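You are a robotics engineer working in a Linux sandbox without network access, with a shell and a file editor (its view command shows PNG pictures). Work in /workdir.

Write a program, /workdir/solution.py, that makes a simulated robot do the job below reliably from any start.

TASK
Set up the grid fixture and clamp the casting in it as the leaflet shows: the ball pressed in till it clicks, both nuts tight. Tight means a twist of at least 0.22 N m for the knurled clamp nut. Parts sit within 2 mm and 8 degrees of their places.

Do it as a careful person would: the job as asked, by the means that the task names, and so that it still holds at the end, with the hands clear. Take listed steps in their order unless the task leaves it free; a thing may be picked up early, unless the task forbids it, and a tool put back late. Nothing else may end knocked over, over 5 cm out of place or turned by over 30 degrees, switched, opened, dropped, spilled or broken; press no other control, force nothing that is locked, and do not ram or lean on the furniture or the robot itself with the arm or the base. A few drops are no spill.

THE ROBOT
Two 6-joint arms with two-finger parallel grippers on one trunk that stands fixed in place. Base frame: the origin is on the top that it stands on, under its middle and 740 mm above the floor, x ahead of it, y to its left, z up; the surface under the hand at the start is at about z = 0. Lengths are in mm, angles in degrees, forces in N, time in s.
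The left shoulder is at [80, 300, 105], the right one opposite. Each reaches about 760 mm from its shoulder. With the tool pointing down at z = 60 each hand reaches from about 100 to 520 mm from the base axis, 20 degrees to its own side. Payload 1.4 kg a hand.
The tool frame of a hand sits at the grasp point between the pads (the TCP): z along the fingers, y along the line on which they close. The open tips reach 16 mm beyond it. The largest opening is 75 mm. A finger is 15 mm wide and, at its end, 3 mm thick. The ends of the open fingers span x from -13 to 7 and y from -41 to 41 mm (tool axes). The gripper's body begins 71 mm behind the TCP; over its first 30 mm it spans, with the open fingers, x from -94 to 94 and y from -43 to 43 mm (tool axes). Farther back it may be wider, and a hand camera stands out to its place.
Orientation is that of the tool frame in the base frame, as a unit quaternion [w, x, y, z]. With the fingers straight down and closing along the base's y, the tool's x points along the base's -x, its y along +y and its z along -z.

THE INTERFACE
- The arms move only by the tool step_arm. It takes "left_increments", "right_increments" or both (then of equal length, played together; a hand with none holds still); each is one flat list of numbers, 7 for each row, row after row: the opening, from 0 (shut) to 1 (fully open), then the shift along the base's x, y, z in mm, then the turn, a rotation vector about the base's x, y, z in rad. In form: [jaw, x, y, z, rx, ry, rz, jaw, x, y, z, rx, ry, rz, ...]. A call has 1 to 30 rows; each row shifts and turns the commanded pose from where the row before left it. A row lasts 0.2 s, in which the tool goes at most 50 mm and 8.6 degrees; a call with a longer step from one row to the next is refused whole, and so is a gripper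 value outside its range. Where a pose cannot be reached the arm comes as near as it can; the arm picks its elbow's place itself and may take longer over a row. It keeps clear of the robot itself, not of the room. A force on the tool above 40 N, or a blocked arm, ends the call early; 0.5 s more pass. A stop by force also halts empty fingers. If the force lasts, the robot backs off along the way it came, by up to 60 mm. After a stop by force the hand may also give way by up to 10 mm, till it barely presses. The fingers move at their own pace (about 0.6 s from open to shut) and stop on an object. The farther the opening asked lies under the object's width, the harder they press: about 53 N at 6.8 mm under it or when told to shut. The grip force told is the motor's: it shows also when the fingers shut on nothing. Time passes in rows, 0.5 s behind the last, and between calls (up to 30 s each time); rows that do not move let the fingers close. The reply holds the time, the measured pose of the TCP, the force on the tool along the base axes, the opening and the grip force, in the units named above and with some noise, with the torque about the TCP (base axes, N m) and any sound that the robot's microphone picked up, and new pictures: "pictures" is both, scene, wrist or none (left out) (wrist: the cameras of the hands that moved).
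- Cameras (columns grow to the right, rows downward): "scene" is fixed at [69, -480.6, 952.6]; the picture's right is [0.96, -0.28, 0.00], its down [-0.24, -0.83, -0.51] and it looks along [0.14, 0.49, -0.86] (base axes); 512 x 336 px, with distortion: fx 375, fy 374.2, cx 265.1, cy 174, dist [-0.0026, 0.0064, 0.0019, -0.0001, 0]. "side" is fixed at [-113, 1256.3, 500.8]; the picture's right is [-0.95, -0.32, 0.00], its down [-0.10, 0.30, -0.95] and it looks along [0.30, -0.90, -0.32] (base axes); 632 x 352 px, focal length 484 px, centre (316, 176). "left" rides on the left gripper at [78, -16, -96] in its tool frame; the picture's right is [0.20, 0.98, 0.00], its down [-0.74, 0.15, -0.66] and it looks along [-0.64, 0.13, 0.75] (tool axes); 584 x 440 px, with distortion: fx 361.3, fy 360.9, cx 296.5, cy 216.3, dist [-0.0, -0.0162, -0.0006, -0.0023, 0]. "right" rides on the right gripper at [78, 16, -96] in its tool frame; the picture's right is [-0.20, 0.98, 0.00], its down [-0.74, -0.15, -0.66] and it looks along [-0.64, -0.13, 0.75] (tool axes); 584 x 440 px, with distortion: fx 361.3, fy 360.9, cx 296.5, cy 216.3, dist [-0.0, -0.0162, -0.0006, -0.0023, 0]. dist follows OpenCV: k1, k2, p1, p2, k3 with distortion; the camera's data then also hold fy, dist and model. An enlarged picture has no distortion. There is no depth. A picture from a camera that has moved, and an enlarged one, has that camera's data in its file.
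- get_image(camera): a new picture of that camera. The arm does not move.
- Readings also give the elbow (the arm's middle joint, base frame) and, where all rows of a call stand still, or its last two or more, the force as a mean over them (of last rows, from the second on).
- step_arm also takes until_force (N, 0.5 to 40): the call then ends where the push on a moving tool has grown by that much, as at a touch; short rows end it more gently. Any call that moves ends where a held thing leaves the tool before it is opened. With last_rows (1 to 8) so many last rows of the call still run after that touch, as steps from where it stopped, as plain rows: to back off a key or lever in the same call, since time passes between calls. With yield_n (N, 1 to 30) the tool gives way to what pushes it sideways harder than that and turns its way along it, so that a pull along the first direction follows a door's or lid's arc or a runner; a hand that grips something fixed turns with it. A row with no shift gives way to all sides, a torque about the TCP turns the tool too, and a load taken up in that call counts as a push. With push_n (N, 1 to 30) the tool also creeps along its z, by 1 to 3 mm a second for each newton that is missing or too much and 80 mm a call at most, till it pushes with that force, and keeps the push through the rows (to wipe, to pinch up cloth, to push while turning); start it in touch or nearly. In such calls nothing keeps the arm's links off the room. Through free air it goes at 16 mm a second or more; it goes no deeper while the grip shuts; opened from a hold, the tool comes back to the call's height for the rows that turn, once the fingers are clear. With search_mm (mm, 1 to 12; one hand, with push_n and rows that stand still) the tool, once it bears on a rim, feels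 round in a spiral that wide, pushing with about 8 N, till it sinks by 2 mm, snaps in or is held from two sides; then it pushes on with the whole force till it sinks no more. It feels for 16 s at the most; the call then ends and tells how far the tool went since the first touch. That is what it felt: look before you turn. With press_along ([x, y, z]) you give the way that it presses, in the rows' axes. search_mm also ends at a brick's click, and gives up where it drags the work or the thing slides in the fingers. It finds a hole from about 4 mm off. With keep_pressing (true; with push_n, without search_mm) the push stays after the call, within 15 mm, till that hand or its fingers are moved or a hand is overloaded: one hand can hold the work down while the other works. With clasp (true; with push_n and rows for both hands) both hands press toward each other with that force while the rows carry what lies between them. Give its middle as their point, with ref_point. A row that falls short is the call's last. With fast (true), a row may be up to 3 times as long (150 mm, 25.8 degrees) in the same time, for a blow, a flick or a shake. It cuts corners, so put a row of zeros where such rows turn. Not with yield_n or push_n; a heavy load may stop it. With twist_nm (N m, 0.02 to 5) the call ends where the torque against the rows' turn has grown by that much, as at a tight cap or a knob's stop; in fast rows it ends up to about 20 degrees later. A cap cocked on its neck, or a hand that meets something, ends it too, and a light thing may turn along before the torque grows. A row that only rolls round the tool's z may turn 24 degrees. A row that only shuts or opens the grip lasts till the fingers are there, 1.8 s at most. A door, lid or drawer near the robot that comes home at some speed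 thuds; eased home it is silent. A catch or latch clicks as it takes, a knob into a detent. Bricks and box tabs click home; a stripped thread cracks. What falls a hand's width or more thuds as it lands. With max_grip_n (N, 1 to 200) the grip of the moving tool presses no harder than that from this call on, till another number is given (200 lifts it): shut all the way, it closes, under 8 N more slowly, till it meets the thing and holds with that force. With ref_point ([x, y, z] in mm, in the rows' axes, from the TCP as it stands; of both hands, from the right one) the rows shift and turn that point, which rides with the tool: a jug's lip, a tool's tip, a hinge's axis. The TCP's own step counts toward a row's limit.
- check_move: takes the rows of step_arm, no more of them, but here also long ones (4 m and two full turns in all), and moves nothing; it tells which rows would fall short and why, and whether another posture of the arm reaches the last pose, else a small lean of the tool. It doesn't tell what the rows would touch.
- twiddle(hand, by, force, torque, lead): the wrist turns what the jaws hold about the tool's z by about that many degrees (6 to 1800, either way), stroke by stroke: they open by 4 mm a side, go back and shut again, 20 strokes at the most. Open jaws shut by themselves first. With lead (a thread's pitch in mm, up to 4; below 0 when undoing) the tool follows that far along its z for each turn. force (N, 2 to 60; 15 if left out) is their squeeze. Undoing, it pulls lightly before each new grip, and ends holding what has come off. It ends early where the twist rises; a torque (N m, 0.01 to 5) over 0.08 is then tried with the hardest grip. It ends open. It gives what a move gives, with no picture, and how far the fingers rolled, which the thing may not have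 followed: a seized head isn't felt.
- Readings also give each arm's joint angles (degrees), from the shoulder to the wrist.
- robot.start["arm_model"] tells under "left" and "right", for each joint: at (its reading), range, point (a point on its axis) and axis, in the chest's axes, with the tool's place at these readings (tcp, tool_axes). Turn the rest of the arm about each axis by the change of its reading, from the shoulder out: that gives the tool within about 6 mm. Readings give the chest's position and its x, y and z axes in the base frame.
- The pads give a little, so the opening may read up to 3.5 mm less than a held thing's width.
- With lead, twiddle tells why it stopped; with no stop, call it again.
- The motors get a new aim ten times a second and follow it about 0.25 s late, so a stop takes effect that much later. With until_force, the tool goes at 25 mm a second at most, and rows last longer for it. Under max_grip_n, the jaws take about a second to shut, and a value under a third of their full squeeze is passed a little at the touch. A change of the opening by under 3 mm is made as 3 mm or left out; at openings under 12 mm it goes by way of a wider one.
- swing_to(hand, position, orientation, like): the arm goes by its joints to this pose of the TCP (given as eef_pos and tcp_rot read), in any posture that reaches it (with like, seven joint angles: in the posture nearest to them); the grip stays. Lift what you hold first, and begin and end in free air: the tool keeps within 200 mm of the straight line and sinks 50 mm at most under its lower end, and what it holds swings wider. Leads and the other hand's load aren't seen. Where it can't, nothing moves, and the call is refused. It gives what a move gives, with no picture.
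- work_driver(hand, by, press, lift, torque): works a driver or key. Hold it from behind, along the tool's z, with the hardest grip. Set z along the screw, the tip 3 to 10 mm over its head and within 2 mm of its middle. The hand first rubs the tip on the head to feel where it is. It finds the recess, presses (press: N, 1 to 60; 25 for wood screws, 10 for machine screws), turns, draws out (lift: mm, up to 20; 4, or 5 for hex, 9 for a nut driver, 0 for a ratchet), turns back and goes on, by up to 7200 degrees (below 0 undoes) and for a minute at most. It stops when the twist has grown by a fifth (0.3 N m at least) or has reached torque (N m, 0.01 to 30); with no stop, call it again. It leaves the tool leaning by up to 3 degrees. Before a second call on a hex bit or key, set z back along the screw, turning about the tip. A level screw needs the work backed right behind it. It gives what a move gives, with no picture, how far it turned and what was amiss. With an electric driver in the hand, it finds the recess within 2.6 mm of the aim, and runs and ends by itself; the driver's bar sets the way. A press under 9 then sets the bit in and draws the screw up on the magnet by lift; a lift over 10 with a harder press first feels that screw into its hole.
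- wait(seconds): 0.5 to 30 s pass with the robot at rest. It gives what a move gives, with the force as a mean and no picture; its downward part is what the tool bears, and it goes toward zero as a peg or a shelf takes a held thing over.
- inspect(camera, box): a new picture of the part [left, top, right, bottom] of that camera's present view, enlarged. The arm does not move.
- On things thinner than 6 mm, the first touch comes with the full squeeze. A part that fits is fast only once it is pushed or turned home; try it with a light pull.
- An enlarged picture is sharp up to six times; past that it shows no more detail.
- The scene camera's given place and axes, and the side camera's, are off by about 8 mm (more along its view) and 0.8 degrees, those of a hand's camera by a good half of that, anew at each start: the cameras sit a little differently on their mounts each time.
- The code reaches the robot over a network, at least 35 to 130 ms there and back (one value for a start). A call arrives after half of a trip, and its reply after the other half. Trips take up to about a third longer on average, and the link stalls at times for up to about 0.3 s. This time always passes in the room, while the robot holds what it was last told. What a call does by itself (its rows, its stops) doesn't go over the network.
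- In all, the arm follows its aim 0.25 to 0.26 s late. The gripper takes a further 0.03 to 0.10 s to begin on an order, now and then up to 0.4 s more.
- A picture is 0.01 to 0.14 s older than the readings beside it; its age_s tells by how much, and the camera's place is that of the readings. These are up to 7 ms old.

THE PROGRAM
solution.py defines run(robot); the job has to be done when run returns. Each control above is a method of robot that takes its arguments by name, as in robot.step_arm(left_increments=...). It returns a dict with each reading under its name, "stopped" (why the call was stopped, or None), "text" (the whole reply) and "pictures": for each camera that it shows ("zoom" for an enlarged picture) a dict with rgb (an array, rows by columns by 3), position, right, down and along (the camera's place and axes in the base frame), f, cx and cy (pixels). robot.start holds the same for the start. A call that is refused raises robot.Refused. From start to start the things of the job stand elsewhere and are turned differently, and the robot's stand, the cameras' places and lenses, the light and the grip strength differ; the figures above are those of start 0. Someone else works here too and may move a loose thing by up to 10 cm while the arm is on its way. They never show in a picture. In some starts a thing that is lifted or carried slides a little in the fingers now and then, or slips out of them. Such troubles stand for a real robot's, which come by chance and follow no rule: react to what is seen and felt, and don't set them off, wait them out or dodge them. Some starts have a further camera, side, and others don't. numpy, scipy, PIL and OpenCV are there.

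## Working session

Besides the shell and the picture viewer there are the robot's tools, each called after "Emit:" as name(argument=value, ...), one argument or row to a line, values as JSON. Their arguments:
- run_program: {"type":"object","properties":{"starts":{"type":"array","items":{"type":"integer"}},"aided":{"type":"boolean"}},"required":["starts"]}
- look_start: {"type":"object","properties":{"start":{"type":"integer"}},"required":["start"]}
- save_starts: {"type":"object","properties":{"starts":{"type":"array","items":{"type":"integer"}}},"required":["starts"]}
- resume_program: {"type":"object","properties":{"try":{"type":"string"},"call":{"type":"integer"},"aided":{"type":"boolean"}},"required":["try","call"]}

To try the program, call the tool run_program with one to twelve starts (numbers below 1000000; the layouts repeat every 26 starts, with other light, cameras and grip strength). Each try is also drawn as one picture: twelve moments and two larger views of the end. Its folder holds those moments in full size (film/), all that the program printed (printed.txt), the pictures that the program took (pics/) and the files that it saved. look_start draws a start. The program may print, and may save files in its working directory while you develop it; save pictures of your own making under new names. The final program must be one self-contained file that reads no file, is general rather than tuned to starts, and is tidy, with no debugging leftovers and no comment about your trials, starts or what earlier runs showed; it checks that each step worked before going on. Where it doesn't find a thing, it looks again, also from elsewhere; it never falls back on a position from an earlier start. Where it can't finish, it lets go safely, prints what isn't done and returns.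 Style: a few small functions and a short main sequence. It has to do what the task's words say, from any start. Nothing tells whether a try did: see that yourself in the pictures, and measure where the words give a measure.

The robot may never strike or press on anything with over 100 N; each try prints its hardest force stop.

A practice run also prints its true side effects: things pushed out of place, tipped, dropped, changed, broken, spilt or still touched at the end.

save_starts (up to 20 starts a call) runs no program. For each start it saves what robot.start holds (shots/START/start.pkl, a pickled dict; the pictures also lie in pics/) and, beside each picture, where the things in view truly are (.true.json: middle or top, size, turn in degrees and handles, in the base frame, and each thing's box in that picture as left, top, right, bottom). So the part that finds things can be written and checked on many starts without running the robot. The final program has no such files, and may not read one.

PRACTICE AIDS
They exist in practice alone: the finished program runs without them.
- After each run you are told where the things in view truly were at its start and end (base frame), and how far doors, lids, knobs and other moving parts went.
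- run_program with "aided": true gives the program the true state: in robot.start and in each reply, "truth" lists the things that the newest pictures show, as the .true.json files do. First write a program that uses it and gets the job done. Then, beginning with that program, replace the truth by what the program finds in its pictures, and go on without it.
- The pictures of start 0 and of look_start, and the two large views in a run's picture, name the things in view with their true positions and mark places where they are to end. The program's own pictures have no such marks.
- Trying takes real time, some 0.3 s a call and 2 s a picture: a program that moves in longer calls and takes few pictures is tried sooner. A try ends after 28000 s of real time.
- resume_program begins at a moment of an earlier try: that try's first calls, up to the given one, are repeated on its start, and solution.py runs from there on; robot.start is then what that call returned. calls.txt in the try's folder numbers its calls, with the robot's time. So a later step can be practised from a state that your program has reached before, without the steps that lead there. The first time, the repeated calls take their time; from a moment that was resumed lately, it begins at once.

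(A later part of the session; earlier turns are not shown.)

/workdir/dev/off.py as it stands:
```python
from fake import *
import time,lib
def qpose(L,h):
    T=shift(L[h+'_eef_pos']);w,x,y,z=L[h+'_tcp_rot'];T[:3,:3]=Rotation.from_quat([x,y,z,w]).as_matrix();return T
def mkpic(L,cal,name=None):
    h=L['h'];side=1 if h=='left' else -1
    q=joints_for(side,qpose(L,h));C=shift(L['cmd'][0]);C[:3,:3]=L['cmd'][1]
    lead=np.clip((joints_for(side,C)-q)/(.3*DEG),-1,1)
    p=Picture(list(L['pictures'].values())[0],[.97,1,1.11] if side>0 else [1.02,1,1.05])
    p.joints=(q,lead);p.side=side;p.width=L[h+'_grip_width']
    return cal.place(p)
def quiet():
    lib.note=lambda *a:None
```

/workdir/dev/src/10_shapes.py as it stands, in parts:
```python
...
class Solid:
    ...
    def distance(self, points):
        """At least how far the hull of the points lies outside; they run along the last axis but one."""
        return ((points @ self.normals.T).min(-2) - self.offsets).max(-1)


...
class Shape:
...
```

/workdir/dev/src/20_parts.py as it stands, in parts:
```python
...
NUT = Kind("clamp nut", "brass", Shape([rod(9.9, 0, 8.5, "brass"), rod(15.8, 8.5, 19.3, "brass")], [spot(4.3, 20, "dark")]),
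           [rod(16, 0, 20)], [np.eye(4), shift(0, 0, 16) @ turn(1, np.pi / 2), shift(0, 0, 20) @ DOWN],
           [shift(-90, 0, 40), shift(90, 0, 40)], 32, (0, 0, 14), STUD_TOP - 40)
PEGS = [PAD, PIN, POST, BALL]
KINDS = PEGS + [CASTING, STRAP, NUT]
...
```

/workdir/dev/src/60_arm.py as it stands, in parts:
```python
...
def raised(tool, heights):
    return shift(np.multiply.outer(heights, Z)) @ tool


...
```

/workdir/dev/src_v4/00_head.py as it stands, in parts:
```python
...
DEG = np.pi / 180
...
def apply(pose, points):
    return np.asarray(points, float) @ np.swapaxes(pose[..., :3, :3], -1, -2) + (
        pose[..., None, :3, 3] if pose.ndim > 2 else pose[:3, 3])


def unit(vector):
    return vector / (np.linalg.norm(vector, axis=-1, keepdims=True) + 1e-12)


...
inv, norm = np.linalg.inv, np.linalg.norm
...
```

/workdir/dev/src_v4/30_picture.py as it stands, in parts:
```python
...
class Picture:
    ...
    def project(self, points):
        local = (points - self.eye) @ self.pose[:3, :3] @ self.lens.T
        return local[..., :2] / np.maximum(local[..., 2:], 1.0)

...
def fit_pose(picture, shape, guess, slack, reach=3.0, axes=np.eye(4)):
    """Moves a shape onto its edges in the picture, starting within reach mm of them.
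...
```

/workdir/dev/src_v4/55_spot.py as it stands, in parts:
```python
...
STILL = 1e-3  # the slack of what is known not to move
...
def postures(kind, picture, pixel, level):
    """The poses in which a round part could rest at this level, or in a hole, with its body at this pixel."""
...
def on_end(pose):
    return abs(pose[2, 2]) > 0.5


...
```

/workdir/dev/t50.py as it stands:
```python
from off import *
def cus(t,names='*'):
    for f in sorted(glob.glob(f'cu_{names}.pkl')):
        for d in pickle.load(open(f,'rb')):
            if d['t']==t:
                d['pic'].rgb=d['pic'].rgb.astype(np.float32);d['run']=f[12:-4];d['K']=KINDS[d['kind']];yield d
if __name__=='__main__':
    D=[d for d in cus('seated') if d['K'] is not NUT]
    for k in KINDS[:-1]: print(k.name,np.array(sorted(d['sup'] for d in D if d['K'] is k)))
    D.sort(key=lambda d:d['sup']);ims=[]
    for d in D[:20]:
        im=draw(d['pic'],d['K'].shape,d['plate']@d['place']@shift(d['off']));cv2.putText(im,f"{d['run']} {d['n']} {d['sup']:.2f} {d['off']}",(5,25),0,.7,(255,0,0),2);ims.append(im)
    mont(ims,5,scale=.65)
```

View /workdir/pics/m.png

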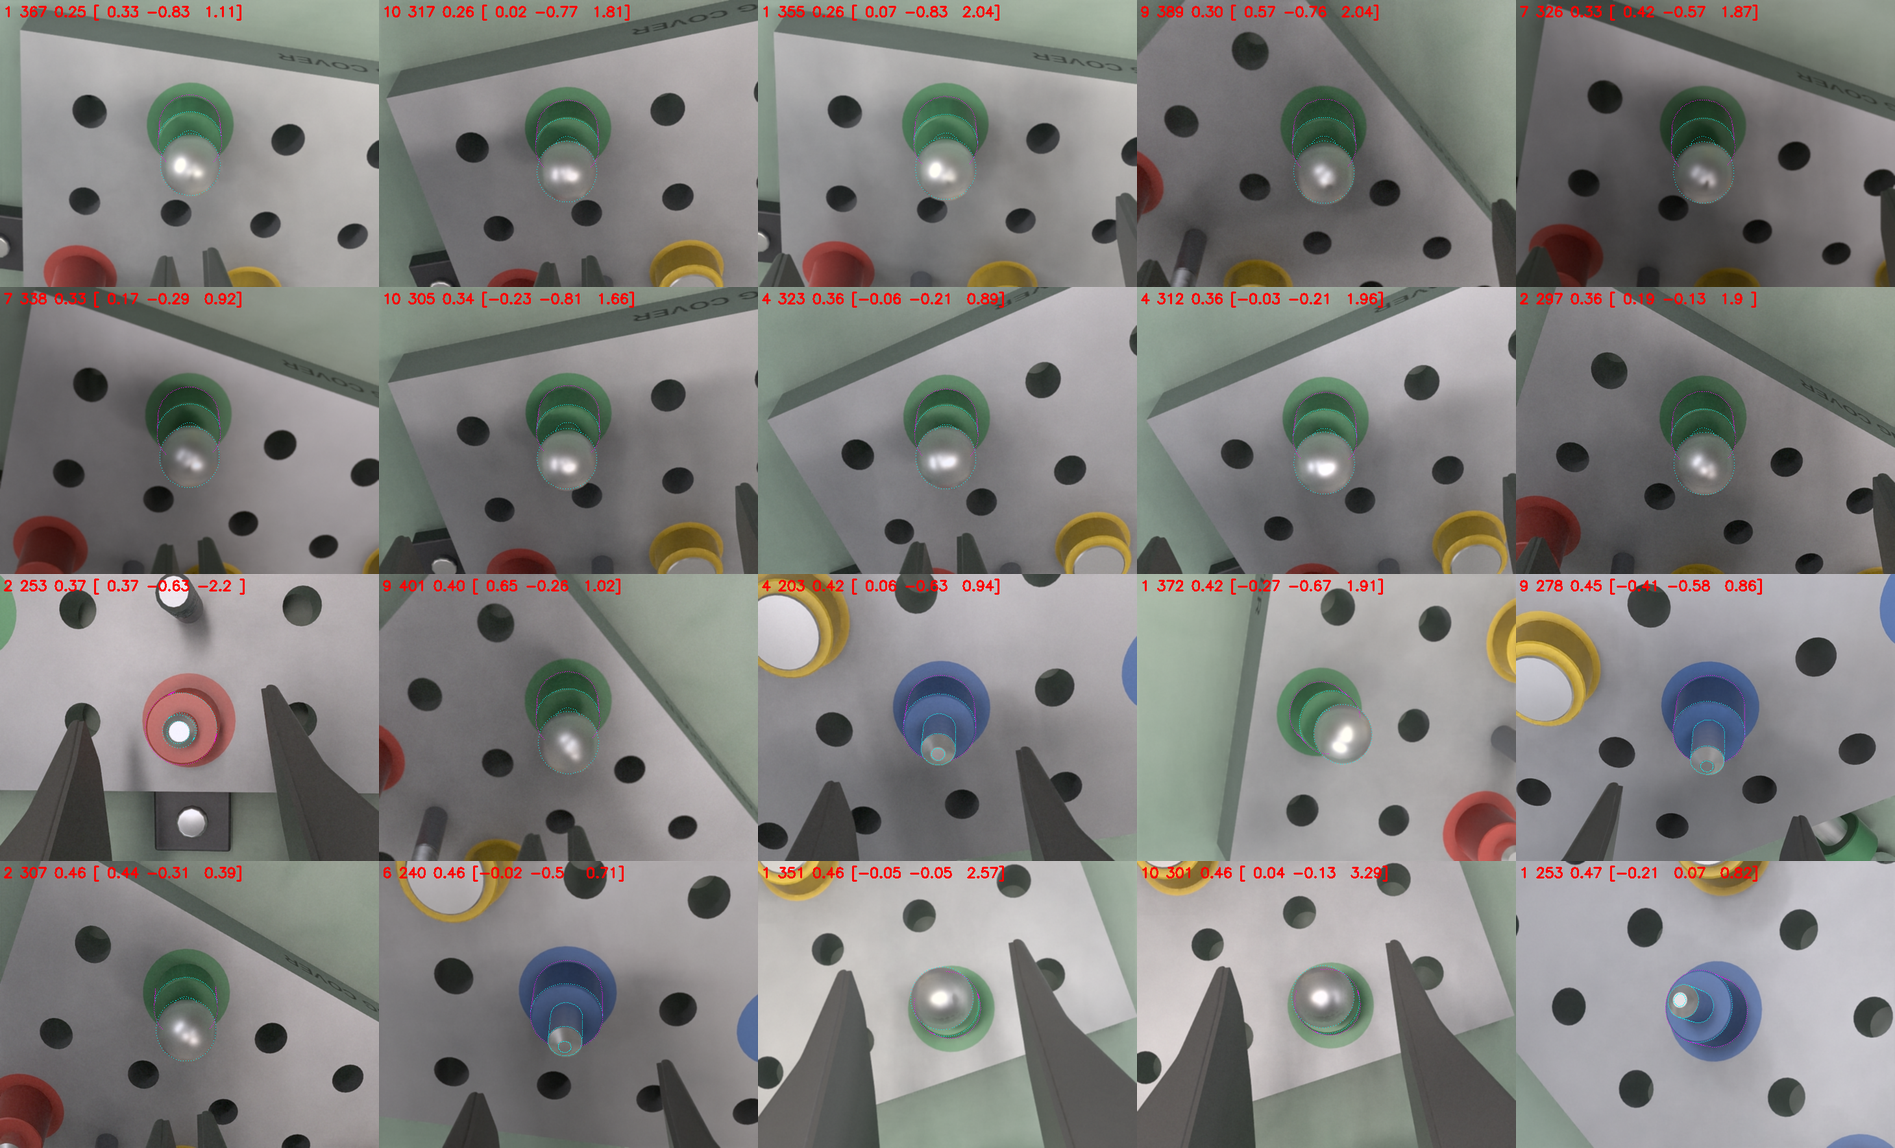

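```bash
cd /workdir/dev; sleep 120; cat coll1.log coll2.log | grep 025; cat > t51.py <<'E'
from t50 import *
import copy
def plain(shape):
    S=[copy.copy(s) for s in shape.solids]
    for s in S: s.paint='steel'
    return Shape(S,shape.spots)
D=[d for d in cus('seated') if d['K'] in PEGS]
def test(d,P,zs,slack):
    sh=plain(d['K'].shape)
    F=[fit_pose(d['pic'],sh,raised(P,z),slack) for z in zs]
    f=max(F,key=lambda f:f.support);return f.support,(inv(P)@f.pose)[:3,3],[x.support for x in F]
for k in PEGS:
    print(k.name)
    for d in D:
        if d['K'] is not k: continue
        P=d['plate']@d['place'];v=unit(d['pic'].eye-P[:3,3])
        a=test(d,P,(0,5,13),[1,1,2,DEG,DEG,STILL]);b=test(d,raised(P,-13),(0,5,13),[1,1,2,DEG,DEG,STILL]);c=test(d,raised(P,-5),(0,5,13),[1,1,2,DEG,DEG,STILL])
        print(d['run'],d['n'],'slant %2.0f'%(np.arccos(v[2])/DEG),'old %.2f'%d['sup'],np.array(a[2]),a[1].round(1),'| -13',np.array(b[2]),b[1][2].round(1),'| -5',np.array(c[2]),c[1][2].round(1))
E
export OMP_NUM_THREADS=1 OPENBLAS_NUM_THREADS=1; python3 t51.py
```

```text
025_start1 444 445 44
025_start2 730 731 74
025_start4 712 713 77
025_start6 365 366 31
025_start9 741 742 85
025_start10 723 724 78
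025_start7 616 617 60
rest pad
1 122 slant 31 old 0.52 [0.81 0.8  0.24] [-0.1 -0.5  0.8] | -13 [0.18 0.26 0.81] 13.8 | -5 [0.77 0.81 0.21] 5.8
1 142 slant 33 old 0.70 [0.79 0.82 0.26] [-0.4 -0.1  0.7] | -13 [0.15 0.3  0.79] 13.5 | -5 [0.77 0.79 0.24] 5.5
1 201 slant 72 old 0.80 [0.85 0.27 0.18] [0.2 0.2 0.2] | -13 [0.   0.21 0.85] 13.2 | -5 [0.41 0.85 0.19] 5.2
10 134 slant 35 old 0.70 [0.81 0.81 0.22] [-0.1 -0.5  0.9] | -13 [0.   0.24 0.81] 13.7 | -5 [0.29 0.81 0.2 ] 5.7
10 154 slant 33 old 0.71 [0.8  0.83 0.26] [-0.2 -0.1  0.8] | -13 [0.09 0.25 0.8 ] 13.6 | -5 [0.28 0.8  0.17] 5.6
10 174 slant 46 old 0.70 [0.83 0.24 0.21] [-0.1 -0.1 -0.2] | -13 [0.   0.28 0.83] 12.8 | -5 [0.29 0.83 0.23] 4.8
2 128 slant 22 old 0.62 [0.83 0.84 0.32] [ 0.1 -0.4  0.9] | -13 [0.34 0.41 0.83] 13.5 | -5 [0.84 0.83 0.35] 5.1
2 149 slant 37 old 0.84 [0.94 0.93 0.19] [0.2 0.1 0.2] | -13 [0.   0.28 0.94] 13.2 | -5 [0.31 0.94 0.26] 5.2
2 169 slant 53 old 0.75 [0.81 0.28 0.33] [0.  0.  0.2] | -13 [0.   0.29 0.81] 13.2 | -5 [0.38 0.81 0.23] 5.2
4 130 slant 34 old 0.71 [0.79 0.47 0.28] [ 0.  -0.5  0.6] | -13 [0.23 0.28 0.79] 13.6 | -5 [0.78 0.79 0.27] 5.6
4 150 slant 29 old 0.53 [0.79 0.8  0.28] [ 0.6 -0.3  1.1] | -13 [0.24 0.29 0.79] 13.8 | -5 [0.79 0.79 0.24] 5.8
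4 185 slant 44 old 0.70 [0.84 0.26 0.24] [-0.  -0.2  0.3] | -13 [0.   0.26 0.84] 13.3 | -5 [0.3  0.84 0.23] 5.3
6 127 slant 23 old 0.72 [0.83 0.85 0.25] [-0.  -0.5  0.9] | -13 [0.32 0.37 0.83] 13.5 | -5 [0.82 0.83 0.3 ] 5.5
6 147 slant 23 old 0.50 [0.78 0.77 0.25] [ 0.4 -0.1  0.9] | -13 [0.23 0.37 0.78] 13.9 | -5 [0.68 0.78 0.3 ] 5.9
6 217 slant 75 old 0.77 [0.78 0.26 0.29] [0.1 0.2 0.3] | -13 [0.   0.15 0.78] 13.3 | -5 [0.24 0.78 0.34] 5.3
7 130 slant 34 old 0.75 [0.85 0.86 0.22] [-0.3 -0.4  1.1] | -13 [0.   0.24 0.85] 13.8 | -5 [0.26 0.85 0.2 ] 5.8
7 157 slant 35 old 0.80 [0.81 0.83 0.21] [-0.1 -0.1  0.8] | -13 [0.   0.24 0.81] 13.5 | -5 [0.25 0.81 0.18] 5.5
7 179 slant 38 old 0.73 [0.89 0.9  0.18] [-0.2  0.   0.3] | -13 [0.   0.25 0.89] 13.1 | -5 [0.34 0.89 0.2 ] 5.1
9 128 slant 27 old 0.69 [0.82 0.85 0.24] [-0.3 -0.5  0.8] | -13 [0.32 0.38 0.82] 13.6 | -5 [0.82 0.82 0.27] 5.6
9 162 slant 16 old 0.68 [0.82 0.88 0.32] [-0.1  0.1  0.2] | -13 [0.   0.36 0.82] 12.0 | -5 [0.84 0.82 0.84] 5.8
9 244 slant 66 old 0.78 [0.76 0.3  0.24] [0.1 0.4 0.2] | -13 [0.   0.34 0.76] 13.2 | -5 [0.34 0.76 0.19] 5.2
locating pin
1 237 slant 32 old 0.61 [0.74 0.76 0.2 ] [-0.1 -0.7  1.1] | -13 [0.24 0.29 0.74] 13.7 | -5 [0.37 0.74 0.2 ] 5.7
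1 253 slant 19 old 0.47 [0.7  0.78 0.26] [-0.5 -0.1  2.1] | -13 [0.56 0.5  0.7 ] 13.5 | -5 [0.67 0.7  0.79] 8.4
10 195 slant 33 old 0.62 [0.71 0.71 0.23] [ 0.3 -0.7  0.8] | -13 [0.24 0.26 0.71] 13.8 | -5 [0.36 0.71 0.22] 5.8
10 216 slant 34 old 0.50 [0.8  0.77 0.2 ] [-0.  -0.2  0.5] | -13 [0.29 0.27 0.8 ] 13.5 | -5 [0.33 0.8  0.16] 5.5
2 191 slant 36 old 0.65 [0.73 0.35 0.29] [-0.  -0.4  0.6] | -13 [0.35 0.33 0.73] 13.6 | -5 [0.4  0.73 0.31] 5.6
2 212 slant 40 old 0.73 [0.81 0.31 0.29] [-0.2 -0.2  0.5] | -13 [0.23 0.4  0.81] 13.5 | -5 [0.32 0.81 0.27] 5.5
4 203 slant 22 old 0.42 [0.73 0.75 0.24] [ 0.1 -0.5  1.1] | -13 [0.3  0.38 0.73] 13.7 | -5 [0.73 0.73 0.34] 5.7
4 221 slant 40 old 0.69 [0.79 0.3  0.24] [-0.3 -0.4  0.6] | -13 [0.2  0.37 0.79] 13.6 | -5 [0.32 0.79 0.22] 5.6
6 240 slant 27 old 0.46 [0.74 0.71 0.24] [-0.  -0.2  0.7] | -13 [0.23 0.23 0.74] 13.7 | -5 [0.75 0.74 0.18] 5.4
6 276 slant 48 old 0.74 [0.8  0.26 0.19] [-0.6 -0.7  0.7] | -13 [0.24 0.23 0.8 ] 13.7 | -5 [0.35 0.8  0.16] 5.7
7 199 slant 38 old 0.66 [0.69 0.22 0.19] [ 0.3 -0.7  0.5] | -13 [0.2  0.3  0.69] 13.5 | -5 [0.3  0.69 0.15] 5.5
7 226 slant 68 old 0.59 [0.82 0.24 0.26] [-0.   0.   0.1] | -13 [0.21 0.25 0.82] 13.1 | -5 [0.38 0.82 0.25] 5.1
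9 278 slant 30 old 0.45 [0.77 0.76 0.21] [-0.1 -0.2  0.5] | -13 [0.32 0.36 0.77] 13.5 | -5 [0.3  0.77 0.17] 5.5
9 304 slant 31 old 0.49 [0.8  0.81 0.23] [-0.  -0.5  1.3] | -13 [0.31 0.34 0.8 ] 14.0 | -5 [0.3 0.8 0.3] 6.0
heel post
1 281 slant 25 old 0.60 [0.79 0.74 0.22] [ 1.  -0.2  0.6] | -13 [0.21 0.3  0.79] 13.6 | -5 [0.75 0.79 0.31] 5.6
1 301 slant 47 old 0.82 [0.87 0.28 0.17] [ 0.3  0.  -0.7] | -13 [0.33 0.39 0.87] 12.3 | -5 [0.39 0.87 0.19] 4.3
10 236 slant 24 old 0.62 [0.81 0.76 0.21] [ 0.6 -0.2  0.3] | -13 [0.22 0.35 0.81] 13.3 | -5 [0.78 0.81 0.33] 5.3
10 281 slant 67 old 0.79 [0.76 0.4  0.47] [-0.1  0.2 -0. ] | -13 [0.24 0.36 0.76] 13.0 | -5 [0.36 0.76 0.43] 5.0
2 231 slant 15 old 0.57 [0.78 0.75 0.25] [-0.3  0.1 -1.4] | -13 [0.29 0.72 0.78] 11.6 | -5 [0.75 0.78 0.37] 3.6
2 253 slant  6 old 0.37 [0.7  0.72 0.41] [-0.1 -0.1  1.5] | -13 [0.78 0.8  0.7 ] 5.7 | -5 [0.8  0.7  0.71] -1.9
4 249 slant 23 old 0.58 [0.75 0.68 0.24] [ 0.9 -0.6  0.4] | -13 [0.29 0.38 0.75] 13.4 | -5 [0.73 0.75 0.32] 5.4
4 268 slant 26 old 0.62 [0.75 0.74 0.23] [-0.4 -0.1  0.1] | -13 [0.26 0.35 0.75] 13.1 | -5 [0.73 0.75 0.34] 5.1
6 296 slant 21 old 0.64 [0.84 0.76 0.22] [ 0.6 -0.1  0.3] | -13 [0.36 0.39 0.84] 13.3 | -5 [0.81 0.84 0.36] 5.3
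6 326 slant 38 old 0.72 [0.76 0.24 0.13] [-0.4 -0.3 -0.3] | -13 [0.3  0.48 0.76] 12.7 | -5 [0.47 0.76 0.25] 4.7
7 247 slant 23 old 0.63 [0.85 0.79 0.25] [ 0.7 -0.1  0.3] | -13 [0.24 0.41 0.85] 13.3 | -5 [0.78 0.85 0.36] 5.3
7 268 slant 50 old 0.68 [0.68 0.31 0.28] [-0.3  0.8 -0.2] | -13 [0.26 0.37 0.68] 12.8 | -5 [0.42 0.68 0.27] 4.8
9 324 slant 38 old 0.73 [0.78 0.26 0.15] [ 0.2  0.1 -0.7] | -13 [0.26 0.43 0.78] 12.3 | -5 [0.44 0.78 0.26] 4.3
9 350 slant 27 old 0.68 [0.85 0.76 0.2 ] [ 0.7 -0.2  0.3] | -13 [0.25 0.34 0.85] 13.3 | -5 [0.8  0.85 0.32] 5.3
tooling ball
1 351 slant  7 old 0.46 [0.72 0.73 0.58] [-0.1 -0.   2.5] | -13 [0.36 0.6  0.72] 13.8 | -5 [0.71 0.72 0.68] 5.8
1 355 slant 24 old 0.26 [0.65 0.63 0.23] [ 0.  -0.8  1.7] | -13 [0.34 0.43 0.65] 14.7 | -5 [0.68 0.65 0.66] 5.9
1 367 slant 23 old 0.25 [0.61 0.63 0.22] [ 0.2 -0.6  1.7] | -13 [0.42 0.33 0.61] 13.3 | -5 [0.63 0.61 0.32] 2.8
1 372 slant 19 old 0.42 [0.86 0.88 0.28] [-0.4 -0.7  2.4] | -13 [0.4  0.46 0.86] 13.6 | -5 [0.86 0.86 0.36] 5.6
10 301 slant  6 old 0.46 [0.66 0.69 0.44] [0.1 0.7 3.4] | -13 [0.34 0.57 0.66] 14.5 | -5 [0.68 0.66 0.61] 4.8
10 305 slant 27 old 0.34 [0.74 0.71 0.27] [-0.  -0.3  1.3] | -13 [0.36 0.4  0.74] 14.3 | -5 [0.76 0.74 0.27] 5.8
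10 317 slant 25 old 0.26 [0.6  0.59 0.29] [-0.1 -0.7  0.4] | -13 [0.3  0.46 0.6 ] 13.4 | -5 [0.6  0.6  0.29] 2.1
10 322 slant 19 old 0.56 [0.83 0.84 0.31] [-0.1 -0.7  2.2] | -13 [0.49 0.45 0.83] 13.7 | -5 [0.82 0.83 0.31] 5.7
2 293 slant 69 old 0.59 [0.63 0.28 0.27] [ 0.6 -0.2  1. ] | -13 [0.33 0.33 0.63] 14.0 | -5 [0.35 0.63 0.24] 6.0
2 297 slant 24 old 0.36 [0.68 0.69 0.31] [ 0.2 -0.2  2.1] | -13 [0.44 0.41 0.68] 14.4 | -5 [0.3  0.68 0.69] 7.7
2 307 slant 21 old 0.46 [0.76 0.77 0.32] [ 0.3 -0.3  1.2] | -13 [0.39 0.49 0.76] 13.1 | -5 [0.78 0.76 0.35] 4.4
4 308 slant  8 old 0.69 [0.78 0.78 0.57] [0.1 0.1 1.5] | -13 [0.41 0.75 0.78] 14.5 | -5 [0.78 0.78 0.76] 6.0
4 312 slant 23 old 0.36 [0.68 0.71 0.33] [-0.  -0.3  2.1] | -13 [0.41 0.48 0.68] 14.5 | -5 [0.62 0.68 0.25] 6.5
4 323 slant 22 old 0.36 [0.63 0.64 0.2 ] [-0.1 -0.4  1.5] | -13 [0.36 0.43 0.63] 13.1 | -5 [0.62 0.63 0.31] 5.1
7 322 slant  7 old 0.64 [0.76 0.77 0.6 ] [ 0.  -0.1  2.3] | -13 [0.42 0.75 0.76] 14.7 | -5 [0.75 0.76 0.77] 7.8
7 326 slant 25 old 0.33 [0.64 0.62 0.26] [ 0.4 -0.7  1.5] | -13 [0.33 0.43 0.64] 14.5 | -5 [0.65 0.64 0.29] 5.7
7 338 slant 23 old 0.33 [0.62 0.64 0.26] [ 0.3 -0.5  1.4] | -13 [0.38 0.24 0.62] 13.7 | -5 [0.66 0.62 0.32] 4.7
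9 383 slant  7 old 0.69 [0.77 0.7  0.59] [-0.6  0.4  0.8] | -13 [0.29 0.69 0.77] 13.8 | -5 [0.77 0.77 0.57] 5.8
9 389 slant 25 old 0.30 [0.67 0.67 0.31] [ 0.7 -0.9  2.5] | -13 [0.36 0.38 0.67] 15.0 | -5 [0.68 0.67 0.28] 6.5
9 401 slant 23 old 0.40 [0.63 0.63 0.26] [ 0.3 -0.1  0.7] | -13 [0.44 0.31 0.63] 13.7 | -5 [0.65 0.63 0.36] 4.6
```

```bash
cd /workdir/dev; cat coll1.log coll2.log | grep 025; cat > t52.py <<'E'
from t50 import *
import copy
def plain(shape):
    S=[copy.copy(s) for s in shape.solids]
    for s in S: s.paint='steel'
    return Shape(S,shape.spots)
D=[d for d in cus('seated') if d['K'] not in PEGS or d['run'] in('5','11')]
for k in KINDS:
    print(k.name);R=[]
    for d in D:
        if d['K'] is not k: continue
        P=d['plate']@d['place'];v=unit(d['pic'].eye-P[:3,3]);sl=[1,1,2,DEG,DEG,STILL if k.round else 2*DEG]
        B=d['before'] if k is NUT else P
        F=[fit_pose(d['pic'],plain(k.shape),raised(B,z),sl) for z in(0,5,13)];f=max(F,key=lambda f:f.support)
        if k is NUT: R.append([d['sup'],f.support,F[1].support,F[2].support,(inv(P)@f.pose)[2,3]-d['off'][2]])
        else: print(d['run'],d['n'],'slant %2.0f'%(np.arccos(v[2])/DEG),'old %.2f'%d['sup'],d['off'].round(1),np.array([f.support for f in F]),(inv(P)@f.pose)[:3,3].round(1))
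    if R: print(np.percentile(R,[0,5,50,95,100],axis=0))
E
export OMP_NUM_THREADS=1 OPENBLAS_NUM_THREADS=1; python3 t52.py
```

```text
025_start1 444 445 44
025_start2 730 731 74
025_start4 712 713 77
025_start6 365 366 31
025_start9 741 742 85
025_start10 723 724 78
025_start7 616 617 60
025_start5 670 671 30
rest pad
5 120 slant 21 old 0.73 [0.1 0.1 0. ] [0.87 0.87 0.32] [ 0.2  0.1 -0.2]
5 265 slant 64 old 0.85 [0.7 0.5 0. ] [0.87 0.26 0.18] [0.6 0.4 0. ]
5 581 slant 22 old 0.33 [-0.4  0.2  2.6] [0.47 0.47 0.3 ] [-0.4  0.3  2.4]
5 586 slant 19 old 0.37 [ 0.1 -0.   4.2] [0.49 0.48 0.25] [-0.3  0.3  2.8]
5 591 slant 19 old 0.37 [-0.2  0.2  3.2] [0.48 0.49 0.19] [-0.   0.1  3.8]
locating pin
heel post
tooling ball
casting
1 392 slant 28 old 0.60 [-0.8 -0.1 -1.4] [0.85 0.85 0.13] [-0.7 -0.1 -1.4]
10 341 slant 35 old 0.58 [-0.4  1.3 -1.3] [0.85 0.81 0.11] [-0.5  1.7 -1.7]
2 328 slant 19 old 0.60 [-0.2  0.  -0.4] [0.89 0.9  0.33] [-0.3 -0.  -0.8]
4 361 slant 22 old 0.56 [ 0.1  0.1 -0.3] [0.84 0.8  0.25] [ 0.3  0.5 -1.2]
7 358 slant 35 old 0.60 [-0.   0.9 -1.3] [0.86 0.86 0.11] [-0.1  1.1 -1.6]
9 422 slant 15 old 0.55 [ 0.3  0.3 -1. ] [0.85 0.85 0.46] [ 0.3 -0.1 -1.3]
strap clamp
1 412 slant 29 old 0.68 [ 0.5 -0.8 -1.4] [0.85 0.84 0.34] [ 0.3 -0.8 -0.8]
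10 368 slant 31 old 0.76 [ 0.8 -0.6 -1.5] [0.92 0.93 0.36] [ 0.4 -0.5 -0.7]
10 397 slant 53 old 0.89 [-0.1 -0.  -0.6] [0.84 0.42 0.31] [ 0.1 -0.1 -0.4]
2 388 slant 24 old 0.80 [-0.1 -0.7 -1.4] [0.94 0.92 0.39] [-0.1 -0.7 -0.4]
2 406 slant 36 old 0.96 [-0.  -0.1 -0.3] [0.91 0.49 0.39] [ 0.2 -0.2 -0.2]
4 400 slant 24 old 0.80 [-0.3 -0.2 -1. ] [0.94 0.9  0.37] [-0.3 -0.2 -0.6]
4 419 slant 10 old 0.58 [-0.4 -0.5 -0.3] [0.86 0.77 0.6 ] [-0.4 -1.  -0.7]
7 378 slant 37 old 0.92 [-0.3 -0.  -1.1] [0.87 0.44 0.28] [-0.1 -0.  -1. ]
7 397 slant 21 old 0.63 [ 0.4 -0.4  0.2] [0.82 0.81 0.32] [ 0.2 -0.3 -0.2]
9 442 slant 31 old 0.61 [ 0.4 -0.1 -1.7] [0.85 0.85 0.35] [ 0.1  0.  -0.5]
9 460 slant 42 old 0.88 [ 0.2 -0.5  0.5] [0.87 0.85 0.31] [ 0.4 -0.5  0.4]
clamp nut
[[ 0.75  0.82  0.12  0.12 -0.14]
 [ 0.76  0.86  0.15  0.13 -0.04]
 [ 0.82  0.89  0.87  0.21  0.15]
 [ 0.88  0.92  0.91  0.26  0.42]
 [ 0.93  0.95  0.93  0.27  0.55]]
```

```bash
cd /workdir/dev; cat > t53.py <<'E'
from t50 import *
import copy
def plain(shape):
    S=[copy.copy(s) for s in shape.solids]
    for s in S: s.paint='steel'
    return Shape(S,shape.spots)
def bf(pic,shape,G,round_=True):
    F=[]
    for g in G:
        tilt, spin = (STILL, STILL) if on_end(g) else (0.03, 0.3)
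        F.append(fit_pose(pic,shape,g,[6, 6, 0.7, tilt, tilt, spin],4))
    return max(F,key=lambda f:f.support).support
for d in cus('loose'):
    k=d['K']
    if not k.round: continue
    body=apply(d['pose'],k.grip);pic=d['pic']
    lev=np.max([(f.distance((body*[1,1,0])[None])<1e-6)*f.top for f in d['floors']])
    if d['pose'][2,2]>.5 and lev==0 and d['n']%4: continue
    G=postures(k,pic,pic.project(body),lev);out=[]
    for sh in (k.shape,plain(k.shape)):
        out.append(np.array([bf(pic,sh,[g for g in G if round(g[2,2])==z] or G[:1]) for z in(1,0,-1)]))
    print(d['run'],d['n'],k.name[-4:],'z',round(d['pose'][2,2]),'lev',lev,'sup %.2f'%d['sup'],*out,flush=True)
E
export OMP_NUM_THREADS=1 OPENBLAS_NUM_THREADS=1; python3 t53.py; cat coll1.log | tail -2
```

```text
1 146  pad z 0 lev 0.0 sup 0.69 [0.17 0.8  0.18] [0.2  0.74 0.19]
1 160  pad z 0 lev 0.0 sup 0.60 [0.08 0.62 0.14] [0.18 0.64 0.2 ]
1 305 ball z 0 lev 0.0 sup 0.60 [0.19 0.57 0.19] [0.27 0.59 0.27]
1 318 ball z 0 lev 0.0 sup 0.66 [0.28 0.67 0.28] [0.3  0.52 0.3 ]
1 322 ball z 0 lev 0.0 sup 0.81 [0.22 0.62 0.22] [0.26 0.51 0.26]
1 337 ball z 0 lev 0.0 sup 0.77 [0.16 0.77 0.16] [0.19 0.77 0.19]
10 200  pin z 1 lev 0.0 sup 0.81 [0.82 0.25 0.82] [0.83 0.26 0.83]
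10 220 post z 1 lev 0.0 sup 0.65 [0.66 0.2  0.66] [0.75 0.25 0.75]
10 285 ball z 0 lev 0.0 sup 0.67 [0.16 0.67 0.16] [0.2  0.79 0.2 ]
2 196  pin z 1 lev 0.0 sup 0.81 [0.81 0.24 0.81] [0.8  0.32 0.8 ]
2 216 post z 1 lev 0.0 sup 0.69 [0.69 0.16 0.69] [0.84 0.19 0.84]
2 257 ball z 0 lev 0.0 sup 0.76 [0.25 0.77 0.25] [0.22 0.79 0.22]
2 271 ball z 0 lev 0.0 sup 0.74 [0.17 0.78 0.17] [0.23 0.74 0.23]
4 272 ball z 0 lev 0.0 sup 0.75 [0.15 0.76 0.15] [0.24 0.81 0.24]
5 125  pad z 0 lev 0.0 sup 0.60 [0.15 0.7  0.14] [0.26 0.71 0.27]
5 180  pad z 0 lev 0.0 sup 0.62 [0.19 0.72 0.22] [0.31 0.63 0.27]
5 234  pad z 0 lev 0.0 sup 0.63 [0.18 0.73 0.22] [0.27 0.62 0.27]
5 269  pad z -1 lev 0.0 sup 0.60 [0.13 0.14 0.56] [0.38 0.17 0.77]
5 284  pad z 0 lev 22.0 sup 0.68 [0.26 0.78 0.17] [0.35 0.82 0.24]
5 565  pad z 1 lev 22.0 sup 0.63 [0.64 0.27 0.83] [0.54 0.33 0.82]
6 112  pad z 1 lev 0.0 sup 0.88 [0.88 0.21 0.26] [0.86 0.19 0.18]
6 159  pad z -1 lev 0.0 sup 0.60 [0.15 0.12 0.82] [0.34 0.17 0.69]
6 173  pad z 0 lev 22.0 sup 0.63 [0.16 0.73 0.14] [0.22 0.64 0.19]
6 185  pad z 0 lev 22.0 sup 0.60 [0.19 0.62 0.21] [0.21 0.6  0.19]
6 224  pin z 1 lev 0.0 sup 0.78 [0.78 0.16 0.78] [0.88 0.24 0.88]
6 280 post z 1 lev 0.0 sup 0.68 [0.69 0.2  0.69] [0.79 0.16 0.79]
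6 330 ball z 0 lev 0.0 sup 0.60 [0.09 0.58 0.09] [0.16 0.86 0.16]
6 338 ball z 0 lev 0.0 sup 0.60 [0.11 0.52 0.11] [0.22 0.78 0.22]
7 275 ball z 0 lev 0.0 sup 0.69 [0.19 0.61 0.19] [0.19 0.66 0.19]
7 288 ball z 0 lev 0.0 sup 0.73 [0.16 0.73 0.16] [0.2  0.87 0.2 ]
9 104  pad z 1 lev 0.0 sup 0.86 [0.86 0.23 0.3 ] [0.86 0.28 0.28]
9 132  pad z 1 lev 0.0 sup 0.88 [0.89 0.23 0.3 ] [0.9  0.26 0.32]
9 166  pad z -1 lev 0.0 sup 0.64 [0.17 0.12 0.62] [0.35 0.15 0.73]
9 179  pad z 0 lev 22.0 sup 0.71 [0.35 0.81 0.29] [0.23 0.74 0.21]
9 197  pad z 0 lev 0.0 sup 0.75 [0.33 0.86 0.33] [0.34 0.8  0.22]
9 201  pad z 0 lev 0.0 sup 0.67 [0.17 0.78 0.22] [0.21 0.69 0.2 ]
9 214  pad z 0 lev 0.0 sup 0.60 [0.18 0.6  0.22] [0.27 0.52 0.22]
9 308 post z 1 lev 0.0 sup 0.86 [0.87 0.29 0.87] [0.83 0.25 0.83]
9 328 post z 1 lev 0.0 sup 0.70 [0.69 0.26 0.69] [0.81 0.24 0.81]
9 354 ball z 0 lev 0.0 sup 0.88 [0.25 0.89 0.25] [0.24 0.88 0.24]
9 368 ball z 0 lev 0.0 sup 0.76 [0.15 0.77 0.15] [0.23 0.83 0.23]
9 612  nut z 1 lev 0.0 sup 0.87 [0.87 0.3  0.17] [0.91 0.32 0.27]
Stopped: no loose rest pad is to be seen. Not done: rest pad, locating pin, heel post, tooling ball, casting, strap clamp, clamp nut
025_start11 801 802 16
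```

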